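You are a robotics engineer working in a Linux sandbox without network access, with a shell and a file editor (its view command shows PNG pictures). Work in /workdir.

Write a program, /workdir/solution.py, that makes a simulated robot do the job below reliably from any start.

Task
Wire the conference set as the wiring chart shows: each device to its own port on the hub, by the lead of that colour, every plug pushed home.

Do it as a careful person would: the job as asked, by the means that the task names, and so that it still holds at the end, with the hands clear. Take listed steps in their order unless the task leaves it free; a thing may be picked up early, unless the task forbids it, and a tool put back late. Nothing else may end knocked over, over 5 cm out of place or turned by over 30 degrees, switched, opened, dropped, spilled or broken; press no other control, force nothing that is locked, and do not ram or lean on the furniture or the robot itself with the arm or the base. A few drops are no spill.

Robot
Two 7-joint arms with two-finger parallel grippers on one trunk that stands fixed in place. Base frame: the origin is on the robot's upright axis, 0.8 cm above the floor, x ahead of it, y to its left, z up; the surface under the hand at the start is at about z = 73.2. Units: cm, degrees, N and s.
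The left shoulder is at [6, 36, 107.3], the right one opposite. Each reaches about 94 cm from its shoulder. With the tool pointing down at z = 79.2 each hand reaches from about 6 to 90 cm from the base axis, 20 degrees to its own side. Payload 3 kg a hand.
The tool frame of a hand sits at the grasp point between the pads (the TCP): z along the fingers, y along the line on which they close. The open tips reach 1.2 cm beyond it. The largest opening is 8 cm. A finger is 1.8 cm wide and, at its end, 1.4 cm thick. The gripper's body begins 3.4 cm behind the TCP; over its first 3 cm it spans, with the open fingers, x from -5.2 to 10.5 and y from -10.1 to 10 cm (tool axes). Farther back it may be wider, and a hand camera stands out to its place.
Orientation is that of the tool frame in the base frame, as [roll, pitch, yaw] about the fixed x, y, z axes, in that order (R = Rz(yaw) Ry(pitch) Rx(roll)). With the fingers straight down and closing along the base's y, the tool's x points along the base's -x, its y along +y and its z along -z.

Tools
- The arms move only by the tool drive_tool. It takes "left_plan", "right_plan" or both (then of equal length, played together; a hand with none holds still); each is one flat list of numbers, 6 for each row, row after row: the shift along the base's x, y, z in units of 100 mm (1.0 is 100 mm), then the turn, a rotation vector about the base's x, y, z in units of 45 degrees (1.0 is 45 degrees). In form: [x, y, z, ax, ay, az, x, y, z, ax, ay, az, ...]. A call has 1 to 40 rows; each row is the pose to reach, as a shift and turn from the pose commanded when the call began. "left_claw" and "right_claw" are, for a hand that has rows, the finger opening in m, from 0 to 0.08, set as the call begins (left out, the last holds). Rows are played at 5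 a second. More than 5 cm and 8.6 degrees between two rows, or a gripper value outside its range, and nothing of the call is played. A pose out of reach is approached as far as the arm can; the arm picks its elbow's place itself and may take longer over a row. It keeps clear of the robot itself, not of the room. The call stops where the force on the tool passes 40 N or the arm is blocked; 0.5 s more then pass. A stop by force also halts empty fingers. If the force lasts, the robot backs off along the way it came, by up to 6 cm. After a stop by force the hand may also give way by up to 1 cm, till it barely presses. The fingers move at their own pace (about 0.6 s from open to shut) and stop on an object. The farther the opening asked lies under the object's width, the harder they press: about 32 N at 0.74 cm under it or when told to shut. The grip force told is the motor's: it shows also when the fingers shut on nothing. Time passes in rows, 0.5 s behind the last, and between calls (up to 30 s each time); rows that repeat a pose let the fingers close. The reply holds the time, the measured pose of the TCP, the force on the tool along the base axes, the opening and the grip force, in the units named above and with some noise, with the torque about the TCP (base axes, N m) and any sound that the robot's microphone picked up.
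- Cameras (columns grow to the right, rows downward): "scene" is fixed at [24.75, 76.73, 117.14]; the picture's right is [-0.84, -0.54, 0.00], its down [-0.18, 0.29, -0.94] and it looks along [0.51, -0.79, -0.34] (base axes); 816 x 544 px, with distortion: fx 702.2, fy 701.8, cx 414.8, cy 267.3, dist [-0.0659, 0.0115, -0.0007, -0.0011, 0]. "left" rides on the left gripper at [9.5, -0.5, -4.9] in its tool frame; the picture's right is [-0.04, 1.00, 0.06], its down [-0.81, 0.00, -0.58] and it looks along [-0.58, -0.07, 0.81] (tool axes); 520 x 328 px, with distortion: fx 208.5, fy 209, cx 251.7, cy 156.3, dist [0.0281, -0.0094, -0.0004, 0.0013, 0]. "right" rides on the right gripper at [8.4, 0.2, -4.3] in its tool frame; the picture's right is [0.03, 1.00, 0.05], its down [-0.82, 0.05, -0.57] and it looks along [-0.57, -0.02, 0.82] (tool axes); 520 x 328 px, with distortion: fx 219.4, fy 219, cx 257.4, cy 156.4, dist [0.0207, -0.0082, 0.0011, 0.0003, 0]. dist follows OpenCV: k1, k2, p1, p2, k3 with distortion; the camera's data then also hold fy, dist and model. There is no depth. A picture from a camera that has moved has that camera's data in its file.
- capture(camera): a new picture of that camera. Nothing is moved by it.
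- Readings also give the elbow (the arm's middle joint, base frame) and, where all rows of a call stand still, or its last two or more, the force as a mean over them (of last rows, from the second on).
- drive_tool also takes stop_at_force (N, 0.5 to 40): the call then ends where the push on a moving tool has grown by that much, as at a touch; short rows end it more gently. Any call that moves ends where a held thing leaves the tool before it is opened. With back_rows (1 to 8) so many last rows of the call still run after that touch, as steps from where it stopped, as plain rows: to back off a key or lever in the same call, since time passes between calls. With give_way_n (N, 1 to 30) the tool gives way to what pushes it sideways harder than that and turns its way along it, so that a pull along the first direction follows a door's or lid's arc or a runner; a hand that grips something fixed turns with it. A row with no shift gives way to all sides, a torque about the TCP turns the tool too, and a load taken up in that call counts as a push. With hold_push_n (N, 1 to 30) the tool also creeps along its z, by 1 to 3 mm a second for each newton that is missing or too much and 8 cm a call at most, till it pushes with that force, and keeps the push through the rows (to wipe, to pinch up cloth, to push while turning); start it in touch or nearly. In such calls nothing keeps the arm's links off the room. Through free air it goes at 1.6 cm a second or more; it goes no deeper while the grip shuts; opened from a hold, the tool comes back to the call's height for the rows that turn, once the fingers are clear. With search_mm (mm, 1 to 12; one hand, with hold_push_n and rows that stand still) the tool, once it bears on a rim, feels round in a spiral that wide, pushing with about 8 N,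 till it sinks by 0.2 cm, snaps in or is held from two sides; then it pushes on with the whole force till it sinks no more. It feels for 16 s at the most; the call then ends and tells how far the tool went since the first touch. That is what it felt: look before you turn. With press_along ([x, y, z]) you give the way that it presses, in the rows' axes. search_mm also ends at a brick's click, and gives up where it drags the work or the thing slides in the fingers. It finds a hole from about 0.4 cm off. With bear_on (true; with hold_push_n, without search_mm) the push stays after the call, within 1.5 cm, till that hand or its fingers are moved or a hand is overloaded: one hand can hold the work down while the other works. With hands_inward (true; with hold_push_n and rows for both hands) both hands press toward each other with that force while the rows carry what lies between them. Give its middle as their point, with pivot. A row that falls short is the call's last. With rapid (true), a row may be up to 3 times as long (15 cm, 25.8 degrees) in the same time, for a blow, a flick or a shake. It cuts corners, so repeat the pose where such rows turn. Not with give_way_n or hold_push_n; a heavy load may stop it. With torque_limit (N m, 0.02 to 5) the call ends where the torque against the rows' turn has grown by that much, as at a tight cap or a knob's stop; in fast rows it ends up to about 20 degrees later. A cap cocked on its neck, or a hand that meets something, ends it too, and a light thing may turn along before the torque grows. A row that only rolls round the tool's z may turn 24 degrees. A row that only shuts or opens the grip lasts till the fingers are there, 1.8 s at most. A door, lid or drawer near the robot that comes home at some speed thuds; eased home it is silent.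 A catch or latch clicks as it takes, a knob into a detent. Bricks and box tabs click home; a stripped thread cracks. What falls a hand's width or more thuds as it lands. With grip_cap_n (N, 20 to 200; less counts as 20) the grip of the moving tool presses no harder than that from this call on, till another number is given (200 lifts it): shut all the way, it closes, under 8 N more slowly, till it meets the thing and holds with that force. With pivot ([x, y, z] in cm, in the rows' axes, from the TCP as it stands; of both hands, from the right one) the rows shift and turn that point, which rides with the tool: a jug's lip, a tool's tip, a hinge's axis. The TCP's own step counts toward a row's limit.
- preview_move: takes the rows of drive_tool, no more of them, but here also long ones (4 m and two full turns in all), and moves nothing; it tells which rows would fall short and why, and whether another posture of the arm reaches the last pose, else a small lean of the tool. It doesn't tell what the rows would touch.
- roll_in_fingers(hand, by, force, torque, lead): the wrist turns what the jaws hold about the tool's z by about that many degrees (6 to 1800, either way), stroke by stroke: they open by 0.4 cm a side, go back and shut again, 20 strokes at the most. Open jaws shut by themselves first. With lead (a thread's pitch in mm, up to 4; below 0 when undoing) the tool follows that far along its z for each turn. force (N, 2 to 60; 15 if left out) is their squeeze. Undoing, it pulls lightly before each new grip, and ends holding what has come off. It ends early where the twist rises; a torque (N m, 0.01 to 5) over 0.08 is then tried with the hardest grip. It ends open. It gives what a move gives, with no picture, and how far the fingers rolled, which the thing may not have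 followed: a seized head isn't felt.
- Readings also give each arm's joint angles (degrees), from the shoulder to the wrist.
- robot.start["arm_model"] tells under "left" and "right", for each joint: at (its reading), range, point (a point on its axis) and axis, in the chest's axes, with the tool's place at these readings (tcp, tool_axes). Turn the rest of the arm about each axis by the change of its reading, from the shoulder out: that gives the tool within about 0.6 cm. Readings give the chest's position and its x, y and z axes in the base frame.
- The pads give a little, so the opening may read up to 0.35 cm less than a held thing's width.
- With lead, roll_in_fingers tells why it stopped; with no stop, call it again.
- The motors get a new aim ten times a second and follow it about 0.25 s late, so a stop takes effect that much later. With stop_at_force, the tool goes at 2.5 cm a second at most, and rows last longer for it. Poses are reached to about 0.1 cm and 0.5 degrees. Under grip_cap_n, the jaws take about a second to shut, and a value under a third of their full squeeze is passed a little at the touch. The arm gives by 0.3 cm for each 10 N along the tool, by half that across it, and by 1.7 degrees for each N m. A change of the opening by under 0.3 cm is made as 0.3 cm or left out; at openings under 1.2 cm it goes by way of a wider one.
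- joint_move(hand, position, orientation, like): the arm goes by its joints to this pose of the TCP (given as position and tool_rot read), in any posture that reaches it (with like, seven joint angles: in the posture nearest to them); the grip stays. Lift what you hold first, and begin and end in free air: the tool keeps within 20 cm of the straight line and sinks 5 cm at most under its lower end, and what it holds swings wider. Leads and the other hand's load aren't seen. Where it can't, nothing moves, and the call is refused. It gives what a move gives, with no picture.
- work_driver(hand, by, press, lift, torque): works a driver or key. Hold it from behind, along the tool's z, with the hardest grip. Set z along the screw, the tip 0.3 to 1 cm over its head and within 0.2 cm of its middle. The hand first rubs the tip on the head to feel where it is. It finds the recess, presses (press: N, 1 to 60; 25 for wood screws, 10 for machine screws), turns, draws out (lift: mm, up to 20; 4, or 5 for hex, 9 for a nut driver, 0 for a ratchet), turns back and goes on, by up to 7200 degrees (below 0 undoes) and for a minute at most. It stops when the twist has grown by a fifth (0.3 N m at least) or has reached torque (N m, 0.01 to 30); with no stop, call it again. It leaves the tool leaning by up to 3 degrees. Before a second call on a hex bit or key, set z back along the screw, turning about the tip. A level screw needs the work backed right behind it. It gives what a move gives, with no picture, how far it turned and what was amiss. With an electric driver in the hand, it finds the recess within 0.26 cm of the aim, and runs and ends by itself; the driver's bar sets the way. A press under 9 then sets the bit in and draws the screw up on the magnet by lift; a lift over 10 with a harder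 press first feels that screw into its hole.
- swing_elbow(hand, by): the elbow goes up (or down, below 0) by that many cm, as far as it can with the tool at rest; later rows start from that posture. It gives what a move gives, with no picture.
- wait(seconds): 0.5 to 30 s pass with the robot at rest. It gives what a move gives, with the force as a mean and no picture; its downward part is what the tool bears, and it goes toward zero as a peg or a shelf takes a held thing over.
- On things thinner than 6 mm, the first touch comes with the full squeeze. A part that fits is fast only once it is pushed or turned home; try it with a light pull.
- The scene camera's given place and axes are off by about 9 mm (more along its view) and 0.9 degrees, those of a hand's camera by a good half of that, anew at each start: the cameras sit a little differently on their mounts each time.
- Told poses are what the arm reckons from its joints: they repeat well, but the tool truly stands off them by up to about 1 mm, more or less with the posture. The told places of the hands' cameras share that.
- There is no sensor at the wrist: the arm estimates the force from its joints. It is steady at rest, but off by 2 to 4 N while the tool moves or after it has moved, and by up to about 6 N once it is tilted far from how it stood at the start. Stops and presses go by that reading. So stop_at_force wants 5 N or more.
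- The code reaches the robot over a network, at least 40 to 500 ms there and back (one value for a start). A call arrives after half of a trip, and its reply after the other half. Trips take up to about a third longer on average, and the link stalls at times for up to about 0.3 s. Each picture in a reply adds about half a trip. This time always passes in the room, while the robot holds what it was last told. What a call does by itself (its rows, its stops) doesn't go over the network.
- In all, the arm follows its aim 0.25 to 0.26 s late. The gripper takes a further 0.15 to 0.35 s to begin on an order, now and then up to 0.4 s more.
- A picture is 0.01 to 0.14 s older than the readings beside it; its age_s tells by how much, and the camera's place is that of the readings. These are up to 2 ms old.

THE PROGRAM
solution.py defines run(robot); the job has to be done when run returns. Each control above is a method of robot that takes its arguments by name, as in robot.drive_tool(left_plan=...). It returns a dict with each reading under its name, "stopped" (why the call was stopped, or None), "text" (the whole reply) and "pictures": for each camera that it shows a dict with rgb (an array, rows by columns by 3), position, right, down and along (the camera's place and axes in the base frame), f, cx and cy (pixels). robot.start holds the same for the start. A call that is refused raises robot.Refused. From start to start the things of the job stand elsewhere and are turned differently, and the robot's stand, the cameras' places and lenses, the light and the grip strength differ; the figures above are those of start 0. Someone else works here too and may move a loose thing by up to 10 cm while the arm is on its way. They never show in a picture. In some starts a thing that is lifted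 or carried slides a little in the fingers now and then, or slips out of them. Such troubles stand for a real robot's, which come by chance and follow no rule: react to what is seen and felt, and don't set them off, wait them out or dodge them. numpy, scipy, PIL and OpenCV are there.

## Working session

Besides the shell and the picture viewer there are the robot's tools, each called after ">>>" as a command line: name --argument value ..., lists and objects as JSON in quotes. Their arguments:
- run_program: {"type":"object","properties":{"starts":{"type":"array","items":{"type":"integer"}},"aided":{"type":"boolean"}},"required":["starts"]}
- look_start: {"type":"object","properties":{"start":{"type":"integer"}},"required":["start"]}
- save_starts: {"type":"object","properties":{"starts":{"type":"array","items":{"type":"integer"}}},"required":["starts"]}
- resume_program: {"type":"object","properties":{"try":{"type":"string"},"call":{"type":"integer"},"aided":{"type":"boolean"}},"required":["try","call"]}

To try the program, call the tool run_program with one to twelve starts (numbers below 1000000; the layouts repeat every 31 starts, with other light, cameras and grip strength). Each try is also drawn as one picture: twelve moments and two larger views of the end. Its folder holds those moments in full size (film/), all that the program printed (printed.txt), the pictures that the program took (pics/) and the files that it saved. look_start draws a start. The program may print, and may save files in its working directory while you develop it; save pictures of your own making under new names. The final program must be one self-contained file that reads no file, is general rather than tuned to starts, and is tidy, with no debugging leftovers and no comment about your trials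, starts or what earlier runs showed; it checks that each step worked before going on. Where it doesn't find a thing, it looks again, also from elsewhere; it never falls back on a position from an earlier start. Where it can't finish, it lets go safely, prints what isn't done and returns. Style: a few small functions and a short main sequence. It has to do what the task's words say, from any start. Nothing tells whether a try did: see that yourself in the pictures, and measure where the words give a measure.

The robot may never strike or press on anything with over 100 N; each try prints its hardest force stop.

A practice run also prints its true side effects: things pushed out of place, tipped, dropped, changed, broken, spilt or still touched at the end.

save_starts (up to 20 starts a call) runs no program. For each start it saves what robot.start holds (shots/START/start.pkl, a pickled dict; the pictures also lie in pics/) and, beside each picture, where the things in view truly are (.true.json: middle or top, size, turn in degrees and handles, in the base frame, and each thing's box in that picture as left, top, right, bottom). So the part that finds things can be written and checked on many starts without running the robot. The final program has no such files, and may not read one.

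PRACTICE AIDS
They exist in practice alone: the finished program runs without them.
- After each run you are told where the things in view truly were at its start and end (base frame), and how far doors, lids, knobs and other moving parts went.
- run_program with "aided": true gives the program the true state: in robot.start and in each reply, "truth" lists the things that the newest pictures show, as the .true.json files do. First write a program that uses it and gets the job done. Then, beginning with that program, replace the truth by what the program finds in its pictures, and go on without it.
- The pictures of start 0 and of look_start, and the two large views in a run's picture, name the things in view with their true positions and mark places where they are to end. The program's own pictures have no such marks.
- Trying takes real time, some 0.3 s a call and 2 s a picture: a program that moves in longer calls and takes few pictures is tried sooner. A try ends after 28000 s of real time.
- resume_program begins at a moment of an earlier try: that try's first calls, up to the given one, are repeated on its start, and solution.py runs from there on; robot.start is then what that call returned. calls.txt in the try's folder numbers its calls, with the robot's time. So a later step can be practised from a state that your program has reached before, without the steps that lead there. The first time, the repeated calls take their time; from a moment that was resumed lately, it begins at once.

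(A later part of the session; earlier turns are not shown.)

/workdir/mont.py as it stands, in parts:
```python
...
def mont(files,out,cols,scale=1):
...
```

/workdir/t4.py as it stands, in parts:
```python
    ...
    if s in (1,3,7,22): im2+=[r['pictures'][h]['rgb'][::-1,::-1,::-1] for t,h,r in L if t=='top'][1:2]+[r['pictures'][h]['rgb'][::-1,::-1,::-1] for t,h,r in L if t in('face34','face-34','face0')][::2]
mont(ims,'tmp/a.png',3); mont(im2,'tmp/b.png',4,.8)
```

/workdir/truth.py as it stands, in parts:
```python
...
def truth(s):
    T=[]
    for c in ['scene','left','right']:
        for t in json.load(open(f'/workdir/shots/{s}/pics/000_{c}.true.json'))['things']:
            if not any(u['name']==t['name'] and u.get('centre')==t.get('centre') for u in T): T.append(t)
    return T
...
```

```bash
cd /workdir && ls && cat build.sh && cat src/a_geometry.py src/b_camera.py src/c_ports.py
```

```text
base.py
build.sh
ex1.py
ex2.py
ex3.py
ex4.py
ex5.py
mont.py
pics
runs
shots
sol.py
solution.py
src
start0
t1.py
t2.py
t3.py
t4.py
t5.py
t6.py
tmp
truth.py
vis.py
#!/bin/bash
cd /workdir; cat src/[a-m]_*.py > sol.py
if [ "$1" = final ]; then cp sol.py solution.py; else cat sol.py ${1:-src/z_dev.py} > solution.py; fi
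"""Wire the conference set: each device to its port on the hub, by the lead of that colour.

Units are cm, degrees and N. A pose is a 4 x 4 matrix in the base frame, with x ahead and z up:
  hand  at the TCP, x pointing away from its camera, the fingers along -z
  plug  in the middle of its body, x toward its metal tip
  box   at the foot of its front face, x into the box
  desk  on the table's front edge, x toward the boxes
"""
import itertools
from collections import namedtuple

import cv2
import numpy as np
from numpy.linalg import inv, norm
from scipy.optimize import least_squares
from scipy.spatial.transform import Rotation

# ---------------------------------------------------------------- the set

Lead = namedtuple("Lead", "label left_box right_box width height tip hole")
LEADS = {  # the wiring chart, and the size of each lead's plugs and sockets
    "black": Lead("POWER", "power", "hub", 1.2, 1.2, 1.0, (0.64, 0.64)),
    "yellow": Lead("NETWORK", "network", "hub", 1.5, 1.3, 1.3, (1.3, 0.9)),
    "blue": Lead("SPEAKER", "hub", "speaker", 1.7, 1.1, 0.9, (1.3, 0.55)),
    "red": Lead("CAMERA", "hub", "camera", 1.7, 1.1, 0.9, (1.3, 0.55)),
}
Box = namedtuple("Box", "width height shade ports")
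BOXES = {  # shade: brightness of the case against a socket's plate; ports: offset to the left
    "hub": Box(23, 6.6, 0.3, {"black": 8.1, "yellow": 2.7, "blue": -2.7, "red": -8.1}),
    "network": Box(10, 6.2, 0.7, {"yellow": 0}),
    "power": Box(9, 6.2, 1.15, {"black": 0}),
    "speaker": Box(12, 6.0, 0.45, {"blue": 0}),
    "camera": Box(9, 6.0, 0.3, {"red": 0}),
}
BOX_DEPTH = 11.0
PORT_HEIGHT = 3.36
PLATE = (2.55, 1.95)
BODY = 3.0  # length of a plug's body
SPAN = 35.0  # between the plugs of a lead that is being dragged

SIDES = {"left": 1, "right": -1}
UP = np.array([0.0, 0.0, 1.0])


class Setback(Exception):
    """A step did not work as planned."""


# ---------------------------------------------------------------- geometry

def pose(point, yaw=0.0, pitch=0.0, roll=0.0):
    """A positive pitch raises the x axis."""
    matrix = np.eye(4)
    matrix[:3, :3] = Rotation.from_euler("ZYX", [yaw, -pitch, roll], degrees=True).as_matrix()
    matrix[:3, 3] = point
    return matrix


def shift(x=0.0, y=0.0, z=0.0):
    matrix = np.eye(4)
    matrix[:3, 3] = x, y, z
    return matrix


def origin(frame):
    return frame[:3, 3]


def place(frame, points):
    return np.asarray(points) @ frame[:3, :3].T + frame[:3, 3]


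def bearing(vector):
    return np.degrees(np.arctan2(vector[1], vector[0]))


def heading(frame):
    return bearing(frame[:3, 0])


def lattice(xs, ys, zs):
    """All points with these coordinates; axes of a single value are dropped."""
    return np.stack(np.meshgrid(xs, ys, zs, indexing="ij"), -1).astype(float).squeeze()


def corners(xs, ys, zs):
    return lattice(xs, ys, zs).reshape(-1, 3)


def steps(low, high, step):
    return np.arange(low, high + step / 2, step)


def disc(radius):
    return cv2.getStructuringElement(cv2.MORPH_ELLIPSE, (2 * round(radius) + 1,) * 2)


# ---------------------------------------------------------------- cameras

def told_pose(picture):
    matrix = shift(*picture["position"])
    axes = np.column_stack([picture["right"], picture["down"], picture["along"]])
    matrix[:3, :3] = Rotation.from_matrix(axes).as_matrix()
    return matrix


class View:
    """An undistorted picture of a hand camera; `seen` marks what the fingers leave free."""

    def __init__(self, picture, hand, mount, gap):
        self.picture, self.hand, self.gap = picture, hand, gap
        self.camera = hand @ mount
        self.lens = np.array([[picture["f"], 0, picture["cx"]],
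                              [0, picture.get("fy", picture["f"]), picture["cy"]], [0, 0, 1]])
        self.projection = self.lens @ inv(self.camera)[:3]
        rgb = np.asarray(picture["rgb"], np.uint8)
        maps = cv2.initUndistortRectifyMap(self.lens, np.array(picture.get("dist", [0.0] * 5)), None,
                                           self.lens, rgb.shape[1::-1], cv2.CV_32FC1)
        self.rgb = cv2.remap(rgb, *maps, cv2.INTER_CUBIC, borderMode=cv2.BORDER_REPLICATE).astype(np.float32)
        self.grey = self.rgb.mean(2)
        self.seen = cv2.remap(np.ones_like(self.grey), *maps, cv2.INTER_NEAREST)
        for side in (1, -1):
            for part in (corners((-1, 1), (-0.05, 1.5), (-1.05, 0.7)),
                         np.r_[corners((-1, 1), (0.7, 1.5), 0.4), corners((-1.2, 1.2), (0.9, 3), (2.2, 4))]):
                self.cover(self.seen, place(hand, (part + (0, gap / 2, 0)) * (1, side, 1)))
        self.cover(self.seen, place(hand, corners((-2, 2), (-10, 10), (3.3, 6))))

    def project(self, points):
        image = place(self.projection, points)
        return (image[..., :2] / np.maximum(image[..., 2:], 0.5)).astype(np.float32)

    def sample(self, image, points):
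        return cv2.remap(image, self.project(points), None, cv2.INTER_LINEAR)

    def cover(self, mask, points):
        """Clear the mask where the convex body with these corners shows."""
        cv2.fillConvexPoly(mask, cv2.convexHull(self.project(points).round().astype(np.int32)), 0)


def matched_rays(views):
    """Features seen in two views each: both views' numbers and both rays in camera axes."""
    sift, found, pairs = cv2.SIFT_create(contrastThreshold=0.02, enable_precise_upscale=True), [], []
    for view in views:
        mask = cv2.erode(view.seen, disc(5)).astype(np.uint8)
        points, looks = sift.detectAndCompute(view.grey.astype(np.uint8), mask)
        rays = np.array([(*point.pt, 1) for point in points]).reshape(-1, 3) @ inv(view.lens).T
        found.append((rays / norm(rays, axis=1, keepdims=True), looks))
    for i, j in itertools.combinations([k for k in range(len(views)) if len(found[k][0]) > 1], 2):
        for best, second in cv2.BFMatcher().knnMatch(found[i][1], found[j][1], 2):
            if best.distance < 0.75 * second.distance:
                pairs.append((i, j, found[i][0][best.queryIdx], found[j][0][best.trainIdx]))
    if len(pairs) < 50:
        raise Setback("too little is in view to calibrate a camera")
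    return map(np.array, zip(*pairs))


def steepest_rise(positions, profile):
    slope = np.gradient(profile)
    near = abs(positions - positions[slope.argmax()]) < 0.12
    return np.average(positions, weights=near * np.maximum(slope - 0.4 * slope.max(), 1e-9))


def pad_corners(views):
    """The pads' outer lower corners in the hand frame, and the pixels at which they show."""
    view, still = views[0], np.median([view.grey for view in views], axis=0)
    span, points, pixels = steps(-0.35, 0.35, 0.01), [], []
    for side in (1, -1):
        corner = np.array([-0.9, side * (view.gap / 2 + 0.92), -0.94])
        across = lattice(0, side * span, steps(0.4, 1.0, 0.05))
        down = lattice(0, side * steps(-0.65, -0.25, 0.05), -span)
        out = steepest_rise(span, view.sample(still, place(view.hand, corner + across)).mean(1))
        low = steepest_rise(span, view.sample(still, place(view.hand, corner + down)).mean(0))
        points.append(corner)
        pixels.append(view.project(place(view.hand, corner + (0, side * out, -low))))
    return np.array(points), np.array(pixels)


def fit_mount(views):
    """The camera's true pose on its hand, from features of the room and from the finger pads."""
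    first, second, rays_a, rays_b = matched_rays(views)
    hands = np.array([view.hand for view in views])
    told = inv(views[0].hand) @ views[0].camera

    def mount(x):
        return told @ pose(x[:3], *x[3:])

    def ray_misses(x):
        cameras = hands @ mount(x)
        a = np.einsum("nij,nj->ni", cameras[first, :3, :3], rays_a)
        b = np.einsum("nij,nj->ni", cameras[second, :3, :3], rays_b)
        base = cameras[second, :3, 3] - cameras[first, :3, 3]
        scale = np.hypot(norm(np.cross(base, a), axis=1), norm(np.cross(base, b), axis=1))
        return views[0].lens[0, 0] * (np.cross(base, a) * b).sum(1) / (scale + 1e-9)

    def pad_misses(x):
        image = place(views[0].lens @ inv(mount(x))[:3], pads)
        miss = image[:, :2] / image[:, 2:] - pixels
        return np.r_[8 * miss.mean(0), 0.5 * (miss[0] - miss[1])]

    x = np.zeros(6)
    for gate in (10, 3, 1.5, 0.8):
        good = abs(ray_misses(x)) < gate
        x = least_squares(lambda x: ray_misses(x)[good], x, loss="cauchy", f_scale=gate / 4).x
    pads, pixels = pad_corners([View(view.picture, view.hand, mount(x), view.gap) for view in views])
    weight = good / np.hypot(1, ray_misses(x) / 0.3)
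    return mount(least_squares(lambda x: np.r_[weight * ray_misses(x), pad_misses(x)], x).x)


# ---------------------------------------------------------------- finding boxes and their ports

def socket_layers(colour, y, z, blur):
    """How far plate and hole cover the points (y, z) round a socket's middle."""
    def rounded(size, radius):
        dy, dz = abs(y) - size[0] / 2 + radius, abs(z) - size[1] / 2 + radius
        outside = np.hypot(np.maximum(dy, 0), np.maximum(dz, 0)) + np.minimum(np.maximum(dy, dz), 0) - radius
        return 0.5 - 0.5 * np.tanh(outside / blur)
    return rounded(PLATE, 0.2), rounded(LEADS[colour].hole, 0.32 if colour == "black" else 0.02)


def label_layer(text, y, z):
    """How far the lettering covers the points (y, z) round a label's middle."""
    canvas = np.zeros((60, 200), np.uint8)
    cv2.putText(canvas, text, (15, 40), cv2.FONT_HERSHEY_SIMPLEX, 1, 255, 3)
    left, top, width, height = cv2.boundingRect(canvas)
    columns = left + width * (0.5 - y / 4.42) - 0.5
    rows = top + height * (0.5 - z * len(text) / 4.4) - 0.5
    canvas = cv2.GaussianBlur(canvas.astype(np.float32) / 255, (0, 0), 2)
    return cv2.remap(canvas, columns.astype(np.float32), rows.astype(np.float32), cv2.INTER_LINEAR)


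def face_pattern(name, y, z):
    box = BOXES[name]
    pattern = np.full(y.shape, box.shade)
    for colour, offset in box.ports.items():
        plate, hole = socket_layers(colour, y - offset, z - PORT_HEIGHT, 0.08)
        ink = 0.4 if box.shade > 1 else 1.15
        pattern += (1 - box.shade) * plate - 0.72 * hole
        pattern += (ink - box.shade) * label_layer(LEADS[colour].label, y - offset, z - 5.1)
    return pattern.astype(np.float32)


def fine_detail(image, seen):
    """The logarithm of the image without its shading; zero where it is not seen."""
    image = np.log(image + 6) * seen
    shading = cv2.blur(image, (15, 15)) / (cv2.blur(seen, (15, 15)) + 1e-4)
    return cv2.GaussianBlur((image - shading) * seen, (0, 0), 0.8)


def search_box(views, name, guess, ahead, aside, rise, turn):
    """Search round a guess for the box's lettered front: its pose and how well it matches."""
    cell, half = 0.125, max(BOXES[name].ports.values()) + 2.8
    face = lattice(0, steps(-half, half, cell), steps(1.9, 5.7, cell))
    pattern = 100 * face_pattern(name, face[..., 1], face[..., 2])
    pattern = fine_detail(pattern, np.ones_like(pattern))
    strip = lattice(0, steps(aside[0] - half, aside[1] + half, cell), steps(1.9 - rise, 5.7 + rise, cell))
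    best = guess, -1.0
    for x, yaw in itertools.product(steps(*ahead, 0.7), steps(-turn, turn, 4 if name == "hub" else 8)):
        frame = guess @ pose((x, np.mean(aside), 0), yaw) @ shift(y=-np.mean(aside))
        points, scores = place(frame, strip), []
        for view in views:
            seen = (view.sample(view.seen, points) > 0.99).astype(np.float32)
            detail = fine_detail(view.sample(view.grey, points), seen)
            energy = cv2.matchTemplate(detail ** 2 + 1e-3, np.ones_like(pattern), cv2.TM_CCORR)
            scores.append(cv2.matchTemplate(detail, pattern, cv2.TM_CCORR) / np.sqrt(energy) / norm(pattern))
        score = np.mean(scores, axis=0)
        if score.max() > best[1]:
            i, j = np.unravel_index(score.argmax(), score.shape)
            best = frame @ shift(0, aside[0] + i * cell, j * cell - rise), score.max()
    return best


def refine_box(views, name, guess, colours):
    """Fit plates and holes of these open ports: the box's pose and how well they match."""
    patch = lattice(0, steps(-1.65, 1.65, 0.05), steps(-1.3, 1.3, 0.05))
    y, z = patch[..., 1], patch[..., 2]
    ports = {colour: patch + (0, BOXES[name].ports[colour], PORT_HEIGHT) for colour in colours}

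    def sightings(frame, blur):
        for view, (colour, points) in itertools.product(views, ports.items()):
            seen = view.sample(cv2.erode(view.seen, disc(3)), place(frame, points)) > 0.99
            plate, hole = socket_layers(colour, y, z, blur)
            if seen.mean() > 0.6 and seen[hole > 0.5].mean() > 0.9:
                shading = np.linalg.qr(np.stack([y ** 0, y, z], -1)[seen])[0]
                model = np.linalg.qr(np.stack([y ** 0, y, z, plate, hole], -1)[seen])[0]
                yield view, points, seen, shading, model

    def unexplained(frame, view, points, seen, shading, model):
        grey = view.sample(view.grey, place(frame, points))[seen]
        return (grey - model @ (grey @ model)) / (np.std(grey - shading @ (grey @ shading)) + 0.1)

    def misfit(x):
        frame = guess @ pose(x[:3], 10 * x[3])
        return np.concatenate([unexplained(frame, *sighting) for sighting in found] + [x])

    def slopes(x):
        return np.array([misfit(x + step) - misfit(x - step) for step in 0.02 * np.eye(4)]).T / 0.04

    x = np.zeros(4)
    for blur in (0.2, 0.08):
        found = list(sightings(guess @ pose(x[:3], 10 * x[3]), blur))
        if len({id(sighting[0]) for sighting in found}) < 2:
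            return guess, 0.0
        x = least_squares(misfit, x, slopes, loss="soft_l1", f_scale=0.4, xtol=1e-3, max_nfev=25).x
    frame = guess @ pose(x[:3], 10 * x[3])
    return frame, np.median([1 - np.mean(unexplained(frame, *sighting) ** 2) for sighting in found])
```

```bash
cd /workdir && cat t6.py && cat base.py && cat truth.py && cat mont.py && ls runs
```

```text
from sol import *
import pickle,time,sys
np.set_printoptions(precision=2,suppress=True,linewidth=200)
def load(run): return pickle.load(open(f'/workdir/runs/{run}/log.pkl','rb'))
def views(s,M=None):
    L=load(f'007_start{s}'); st=L[0][2]; V={}
    for h in SIDES:
        H=shift(*st[h+'_position']); H[:3,:3]=Rotation.from_euler('xyz',st[h+'_tool_rot'],degrees=True).as_matrix()@np.diag([-1,1,-1])
        told=inv(H)@told_pose(st['pictures'][h])
        for t,c,r in L:
            if c==h: V.setdefault((t,h),[]).append(View(r['pictures'][h],told_pose(r['pictures'][h])@inv(told),M[h] if M else told,r['gap']))
    B={}
    for k,t in L[-1][2][0].items():
        for n in BOXES:
            if n in k: B[n]=pose((*t['centre'][:2],t['foot_top_z'][0]),t['yaw']+90)@shift(-5.5)
    return V,B,L[-1][2][1]
S=[1,2,3,5,7,11,14,17,20,21,22,29]
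def err(T,G): D=inv(G)@T; return '%s %.1f'%(origin(D),heading(D))
if __name__=='__main__':
  MM={}
  for s in S:
    V,B,PL=views(s); M=MM[s]={h:fit_mount(V['cal',h]) for h in SIDES}; V,B,PL=views(s,M)
    t=time.time(); vs=[V['cal','left'][6],V['cal','right'][6],V['cal','left'][0],V['cal','right'][4]]
    T,sc=search_box(vs,'hub',shift(75,10,74),(-10,10),(-30,30),2,24); print(s,'hub',err(T,B['hub']),'%.2f %.0fs'%(sc,time.time()-t))
    for n,u,h in (('hub',0,'left' if ('face0','left') in V else 'right'),('power',34,'left'),('network',20,'left'),('speaker',-20,'right'),('camera',-34,'right')):
        vs=V['face%d'%u,h]
        T1,sc=search_box(vs,n,T@shift(y=u),(-9,9),(-7,7),.4,32) if u else (T,0)
        T2,q=refine_box(vs,n,T1,BOXES[n].ports)
        if n in B: print('    %-8s'%n,'%.2f'%sc,err(T2,B[n]),'%.2f'%q)
  pickle.dump(MM,open('tmp/mounts.pkl','wb'))
import pickle, time
import numpy as np, cv2
from scipy.spatial.transform import Rotation as Ro
np.set_printoptions(precision=2,suppress=True,linewidth=200)
DOWN=np.diag([-1.,1,-1])
def ori(yaw=0,lean=0,roll=0):
    # lean>0: fingers point forward
    return Ro.from_euler('z',yaw,degrees=True).as_matrix()@Ro.from_euler('x',roll,degrees=True).as_matrix()@Ro.from_euler('y',-lean,degrees=True).as_matrix()@DOWN
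class Bot:
    def __init__(s,robot):
        s.r=robot; s.last=robot.start; s.log=[]
    def pose(s,h):
        return np.array(s.last[h+'_position']),Ro.from_euler('xyz',s.last[h+'_tool_rot'],degrees=True).as_matrix()
    def go(s,h,p,R=None,step=3.5,claw=None,hold=0,**kw):
        p0,R0=s.pose(h)
        d=np.array(p,float)-p0
        w=Ro.from_matrix(R@R0.T).as_rotvec(degrees=True) if R is not None else np.zeros(3)
        n=int(max(1,np.ceil(np.linalg.norm(d)/step),np.ceil(np.linalg.norm(w)/8)))
        rows=[np.r_[d/10,w/45]*min(1,(i+1)/n) for i in range(n+hold)]
        if claw is not None: kw[h+'_claw']=claw/100
        s.last=s.r.drive_tool(**{h+'_plan':[float(v) for v in np.ravel(rows)]},**kw)
        s.say(h,'go %s'%np.array(p,float))
        return s.last
    def say(s,h,m=''):
        L=s.last
        print(m,'t',L['time'],L[h+'_position'],L[h+'_tool_rot'],'F',L[h+'_wrist_force'],'gap',L[h+'_finger_gap'],L[h+'_gripper_force'],L['stopped'],list(L['pictures']))
    def snap(s,c,tag=''):
        r=s.r.capture(camera=c); s.log.append((tag,c,r)); return r
    def save(s):
        pickle.dump(s.log,open('log.pkl','wb'))
import json,pickle
def truth(s):
    T=[]
    for c in ['scene','left','right']:
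        for t in json.load(open(f'/workdir/shots/{s}/pics/000_{c}.true.json'))['things']:
            if not any(u['name']==t['name'] and u.get('centre')==t.get('centre') for u in T): T.append(t)
    return T
def start(s): return pickle.load(open(f'/workdir/shots/{s}/start.pkl','rb'))
import sys,cv2,numpy as np
def mont(files,out,cols,scale=1):
    ims=[cv2.imread(f) if isinstance(f,str) else f for f in files]
    ims=[cv2.resize(i,None,fx=scale,fy=scale,interpolation=cv2.INTER_CUBIC if scale>1 else cv2.INTER_AREA) for i in ims]
    h=max(i.shape[0] for i in ims);w=max(i.shape[1] for i in ims)
    rows=(len(ims)+cols-1)//cols
    M=np.zeros((rows*h,cols*w,3),np.uint8)
    for k,i in enumerate(ims):
        M[k//cols*h:k//cols*h+i.shape[0],k%cols*w:k%cols*w+i.shape[1]]=i
    cv2.imwrite(out,M)
if __name__=='__main__':
    mont(sys.argv[4:],sys.argv[1],int(sys.argv[2]),float(sys.argv[3]))
003_start0
004_start0
005_start0
006_start0
007_start1
007_start11
007_start14
007_start17
007_start2
007_start20
007_start21
007_start22
007_start29
007_start3
007_start5
007_start7
```

View /workdir/start0/pics/000_scene.png

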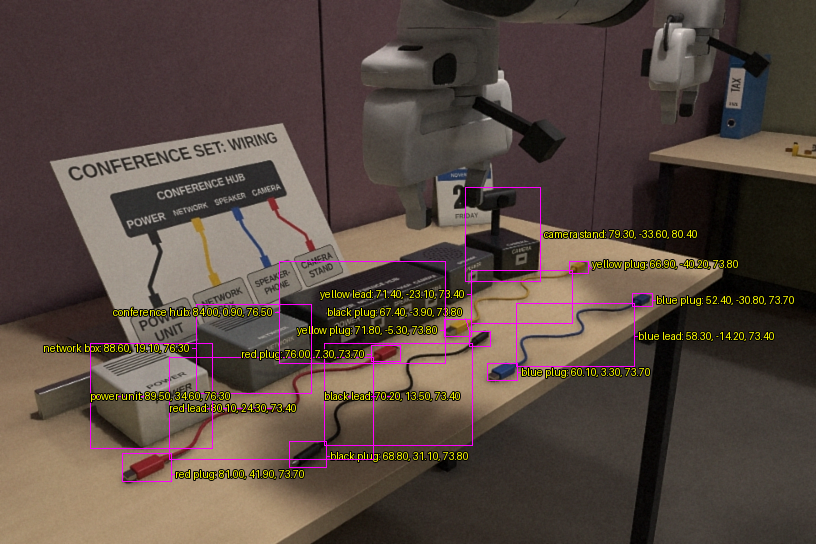

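```bash
cd /workdir && cat ex5.py && ls tmp && python3 -c "
from truth import *
for t in truth(0): print(t)
"
```

```text
def dirv(a): return np.array([np.cos(np.radians(a)),np.sin(np.radians(a)),0])
UP=np.array([0,0,1.])
def both(b,T,claw=None):
    D={}
    for h,(p,R) in T.items():
        p0,R0=b.pose(h); D[h]=np.r_[np.array(p)-p0,Ro.from_matrix(R@R0.T).as_rotvec(degrees=True)]
    n=int(max(max(np.ceil(np.linalg.norm(d[:3])/4),np.ceil(np.linalg.norm(d[3:])/8.4)) for d in D.values()))
    kw={h+'_plan':[float(v) for i in range(n+1) for v in d/[10,10,10,45,45,45]*min(1,(i+1)/n)] for h,d in D.items()}
    if claw is not None: kw.update({h+'_claw':claw/100 for h in D})
    b.last=b.r.drive_tool(**kw)
    for h in D:
        e=np.linalg.norm(b.pose(h)[0]-T[h][0])
        if e>.3 or b.last['stopped']: print('SHORT',h,T[h][0],e,b.last['stopped'])
def run(robot):
    b=Bot(robot); S={'left':1,'right':-1}; BOX={}; PL={}
    b.log.append(('start',None,robot.start))
    def upd(r):
        for t in r['truth']:
            if 'plug' in t['name']: PL[tuple(t['centre'])]=t
            elif 'lead' not in t['name']: BOX[t['name']]=t
    def snap(h,tag):
        r=b.snap(h,tag); r['gap']=b.last[h+'_finger_gap']; upd(r)
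    upd(robot.start)
    mid=(b.pose('left')[0][1]+b.pose('right')[0][1])/2
    for (x,y,z,yaw,lean,roll) in [(58,8,93,-35,5,0),(60,8,93,0,0,-25),(62,0,93,0,-22,0),(60,-8,93,0,0,25),(58,-8,93,35,5,0),(60,0,90,0,28,0),(56,0,85,0,5,0)]:
        both(b,{h:([x,mid+22*s+y,z],ori(yaw,lean,roll)) for h,s in S.items()})
        for h in S: snap(h,'cal')
    c=np.mean([t['centre'] for t in BOX.values()],0); print(list(BOX))
    if 'conference hub' in BOX:
        c=np.array(BOX['conference hub']['centre'])
    P=np.array([t['centre'] for t in BOX.values()]); yaw=-np.degrees(np.arctan(np.polyfit(P[:,1],P[:,0],1)[0]))
    tz=list(BOX.values())[0]['foot_top_z'][0]; c[2]=tz; n,l=dirv(yaw),dirv(yaw+90)
    for off in (-10,10):
        both(b,{h:(c-17*n+l*(22*s+off)+UP*17,ori(yaw,-20)) for h,s in S.items()})
        for h in S: snap(h,'top')
    both(b,{h:(c-25*n+l*22*s+UP*10,ori(yaw,-35)) for h,s in S.items()},claw=1.6)
    for h in S: snap(h,'fing')
    both(b,{h:(c-32*n+l*35*s+UP*20,ori(yaw,0)) for h,s in S.items()},claw=8)
    for h,us in (('left',(34,20,0)),('right',(-34,-20,0))):
        for u in us:
            if u==0 and (c[1]>0)!=(h=='left'): continue
            for du,d,z in ((2,17,10),(-2,14,7.5)):
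                both(b,{h:(c-d*n+l*(u+du)+UP*z,ori(yaw,12))}); snap(h,'face%d'%u)
        both(b,{h:(c-32*n+l*35*S[h]+UP*20,ori(yaw,0))})
    b.log.append(('truth',None,(BOX,list(PL.values()))))
    b.save()
a.png
b.png
fix.pkl
fix0.pkl
mounts.pkl
{'name': 'yellow lead', 'centre': [71.4, -23.1, 73.4], 'corners': [[71.5, -7.7, 73.8], [71.5, -7.7, 73.8], [67.2, -37.8, 73.8], [67.2, -37.8, 73.8]], 'top_z': 73.8, 'box': [471, 270, 572, 323]}
{'name': 'yellow plug', 'centre': [71.8, -5.3, 73.8], 'size': [1.5, 1.3, 5.3], 'yaw': -8.0, 'tilt': 90, 'foot_top_z': [73.2, 74.5], 'box': [444, 319, 471, 336]}
{'name': 'yellow plug', 'centre': [66.9, -40.2, 73.8], 'size': [1.5, 1.3, 5.3], 'yaw': 172.0, 'tilt': 90, 'foot_top_z': [73.2, 74.5], 'box': [569, 261, 588, 273]}
{'name': 'black lead', 'centre': [70.2, 13.5, 73.4], 'corners': [[68.7, 28.8, 73.8], [68.7, 28.8, 73.8], [67.5, -1.6, 73.8], [67.5, -1.6, 73.8]], 'top_z': 73.8, 'box': [324, 343, 472, 445]}
{'name': 'black plug', 'centre': [68.8, 31.1, 73.8], 'size': [1.2, 1.2, 5.0], 'yaw': -2.0, 'tilt': 90, 'foot_top_z': [73.2, 74.4], 'box': [289, 441, 326, 467]}
{'name': 'black plug', 'centre': [67.4, -3.9, 73.8], 'size': [1.2, 1.2, 5.0], 'yaw': 178.0, 'tilt': 90, 'foot_top_z': [73.2, 74.4], 'box': [469, 331, 490, 346]}
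{'name': 'red lead', 'centre': [80.1, 24.3, 73.4], 'corners': [[80.6, 39.6, 73.7], [80.6, 39.6, 73.7], [76.3, 9.5, 73.7], [76.3, 9.5, 73.7]], 'top_z': 73.7, 'box': [169, 357, 373, 459]}
{'name': 'red plug', 'centre': [81.0, 41.9, 73.7], 'size': [1.7, 1.1, 4.9], 'yaw': -8.0, 'tilt': 90, 'foot_top_z': [73.2, 74.3], 'box': [122, 453, 171, 481]}
{'name': 'red plug', 'centre': [76.0, 7.3, 73.7], 'size': [1.7, 1.1, 4.9], 'yaw': 172.0, 'tilt': 90, 'foot_top_z': [73.2, 74.3], 'box': [371, 345, 400, 361]}
{'name': 'blue lead', 'centre': [58.3, -14.2, 73.4], 'corners': [[59.6, 1.1, 73.7], [52.9, -28.6, 73.7], [52.9, -28.6, 73.7], [59.6, 1.1, 73.7]], 'top_z': 73.7, 'box': [516, 303, 634, 366]}
{'name': 'blue plug', 'centre': [60.1, 3.3, 73.7], 'size': [1.7, 1.1, 4.9], 'yaw': -13.0, 'tilt': 90, 'foot_top_z': [73.2, 74.3], 'box': [487, 363, 517, 380]}
{'name': 'blue plug', 'centre': [52.4, -30.8, 73.7], 'size': [1.7, 1.1, 4.9], 'yaw': 167.0, 'tilt': 90, 'foot_top_z': [73.2, 74.3], 'box': [632, 293, 652, 306]}
{'name': 'network box', 'centre': [88.6, 19.1, 76.3], 'size': [10.0, 11.0, 6.2], 'yaw': -96.0, 'tilt': 0, 'foot_top_z': [73.2, 79.4], 'box': [196, 304, 311, 393]}
{'name': 'conference hub', 'centre': [84.0, 0.9, 76.5], 'size': [23.0, 11.0, 6.6], 'yaw': -101.0, 'tilt': 0, 'foot_top_z': [73.2, 79.8], 'box': [279, 261, 445, 363]}
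{'name': 'power unit', 'centre': [89.5, 34.6, 76.3], 'size': [9.0, 11.0, 6.2], 'yaw': -98.0, 'tilt': 0, 'foot_top_z': [73.2, 79.4], 'box': [90, 343, 212, 448]}
{'name': 'camera stand', 'centre': [79.3, -33.6, 80.4], 'size': [9.0, 11.0, 14.4], 'yaw': -113.0, 'tilt': 0, 'foot_top_z': [73.2, 87.6], 'box': [465, 187, 540, 281]}
```

```bash
cd /workdir && cat > lay.py <<'E'
from truth import *
import numpy as np,cv2
from mont import mont
C={'red':(0,0,220),'black':(0,0,0),'yellow':(0,190,220),'blue':(220,60,0)}
ims=[]
for s in range(31):
    T=truth(s); im=np.full((240,440,3),235,np.uint8); k=4
    B=[t for t in T if 'plug' not in t['name'] and 'lead' not in t['name']]
    hub=[t for t in B if 'hub' in t['name']]
    P=np.array([t['centre'] for t in B]); c=np.array(hub[0]['centre']) if hub else P.mean(0)
    px=lambda p:(int(220-(p[1]-c[1])*k),int(60-(p[0]-c[0])*k))
    for t in T:
        p=np.array(t['centre'][:2])
        if 'lead' in t['name']:
            q=t['corners']; cv2.line(im,px(q[0]),px(q[2]),C[t['name'].split()[0]],1); continue
        a=np.radians(t['yaw']+90); d=np.array([np.cos(a),np.sin(a)]); l=np.array([-d[1],d[0]])
        if 'plug' in t['name']:
            cv2.arrowedLine(im,px(p-2*d),px(p+3*d),C[t['name'].split()[0]],3,tipLength=.3)
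        else:
            w=t['size'][0]/2; cv2.polylines(im,[np.array([px(p+d*5.5*i+l*w*j) for i,j in((1,1),(1,-1),(-1,-1),(-1,1))])],True,(90,90,90),1)
    cv2.putText(im,'%d hub %.0f,%.0f'%(s,c[0],c[1]),(5,232),0,.5,(0,0,0)); cv2.rectangle(im,(0,0),(439,239),(0,0,0)); ims.append(im)
mont(ims[:16],'tmp/a.png',4); mont(ims[16:],'tmp/b.png',4)
E
python3 lay.py
```

```text
/workdir/lay.py:10: RuntimeWarning: Mean of empty slice.
  P=np.array([t['centre'] for t in B]); c=np.array(hub[0]['centre']) if hub else P.mean(0)
numpy/_core/_methods.py:144: RuntimeWarning: invalid value encountered in scalar divide
  ret = ret.dtype.type(ret / rcount)
Traceback (most recent call last):
  File "/workdir/lay.py", line 15, in <module>
    q=t['corners']; cv2.line(im,px(q[0]),px(q[2]),C[t['name'].split()[0]],1); continue
                                ~~^^^^^^
  File "/workdir/lay.py", line 11, in <lambda>
    px=lambda p:(int(220-(p[1]-c[1])*k),int(60-(p[0]-c[0])*k))
                               ~^^^
IndexError: invalid index to scalar variable.
```

View /workdir/tmp/a.png

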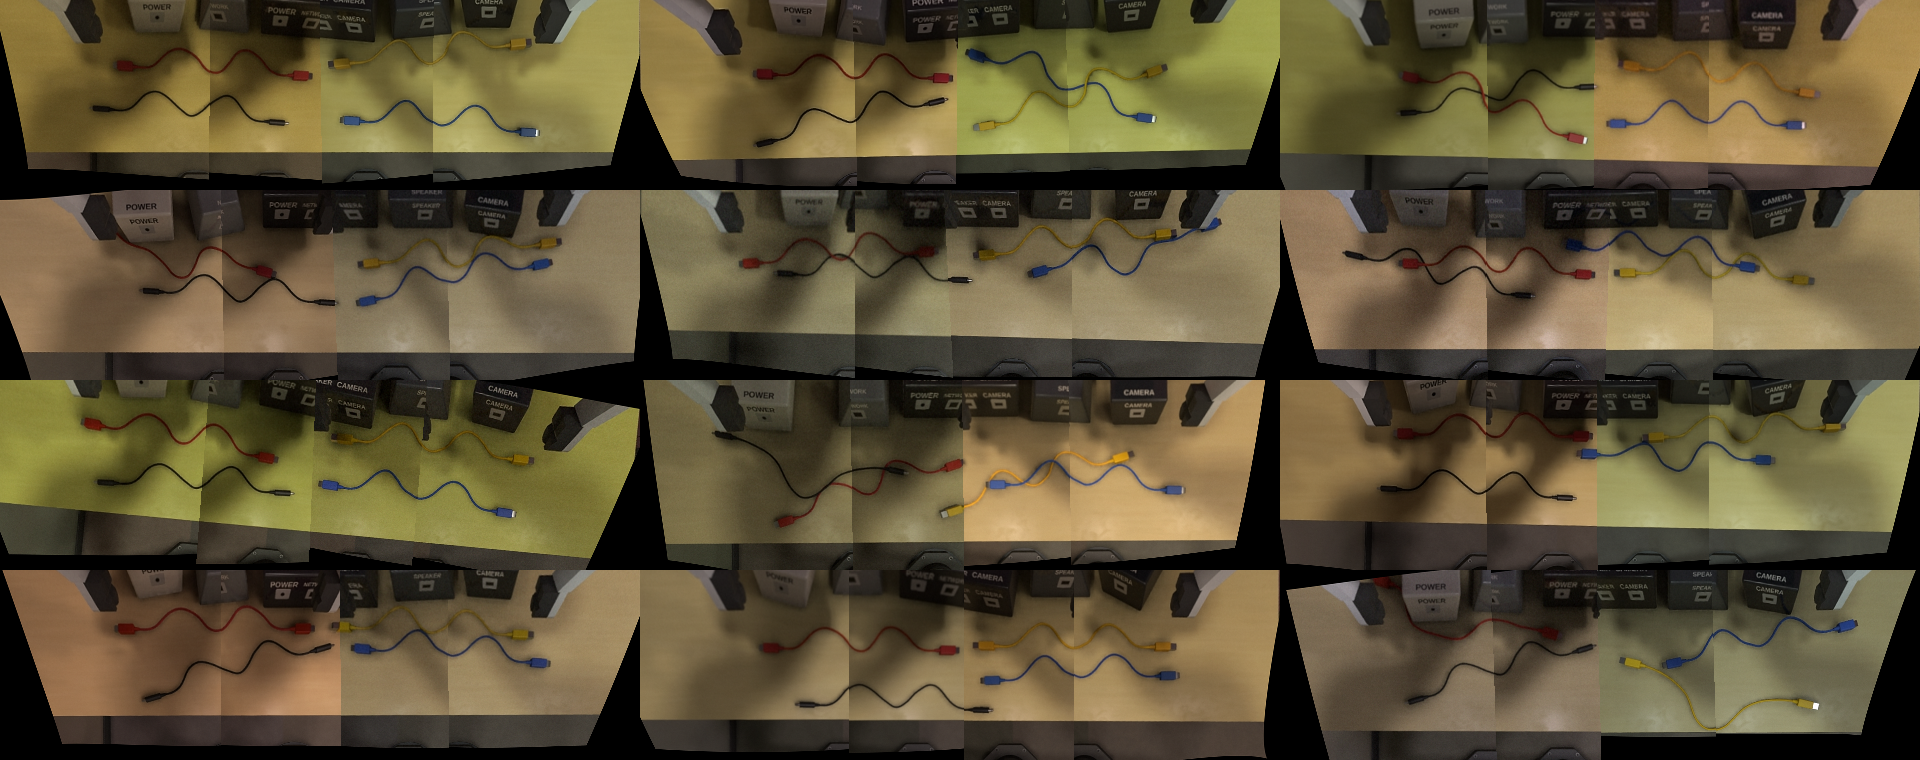

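View /workdir/tmp/b.png

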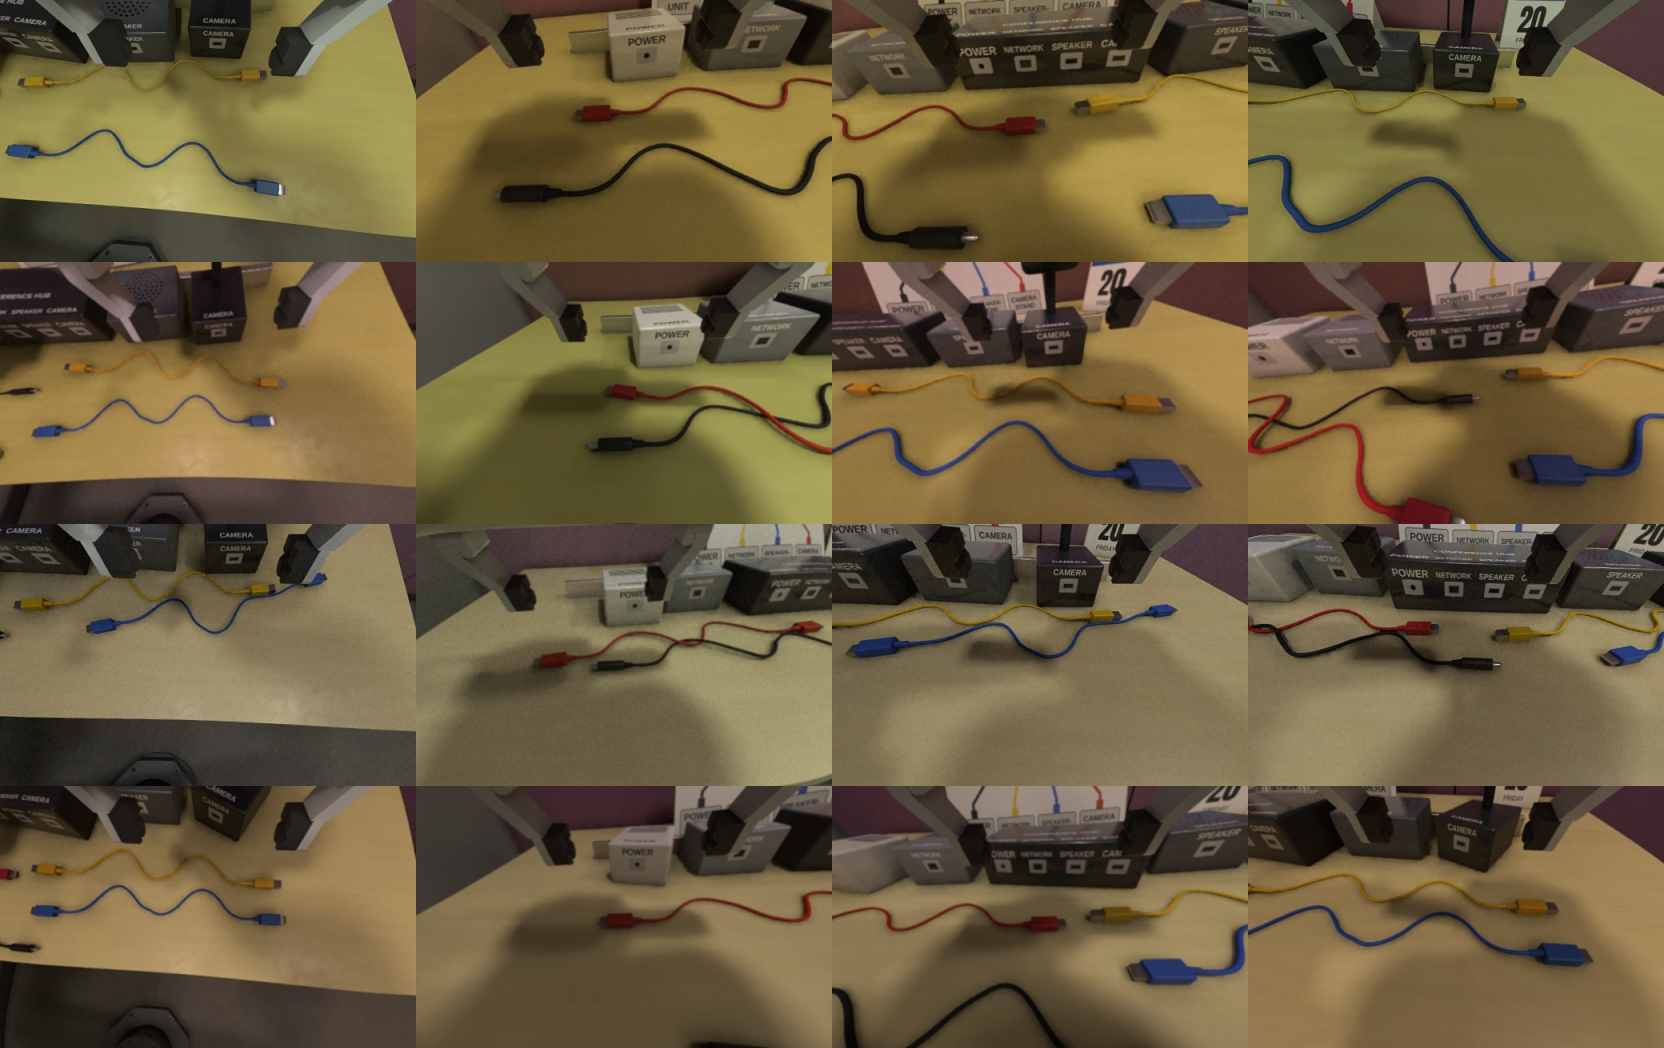

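```bash
cd /workdir && cp tmp/a.png tmp/mosaics.png && sed -i "s/c=np.array(hub\[0\]\['centre'\]) if hub else P.mean(0)/c=np.array(hub[0]['centre']) if hub else np.array([80,10,0])/" lay.py && python3 lay.py
```

```text
(no output)
```

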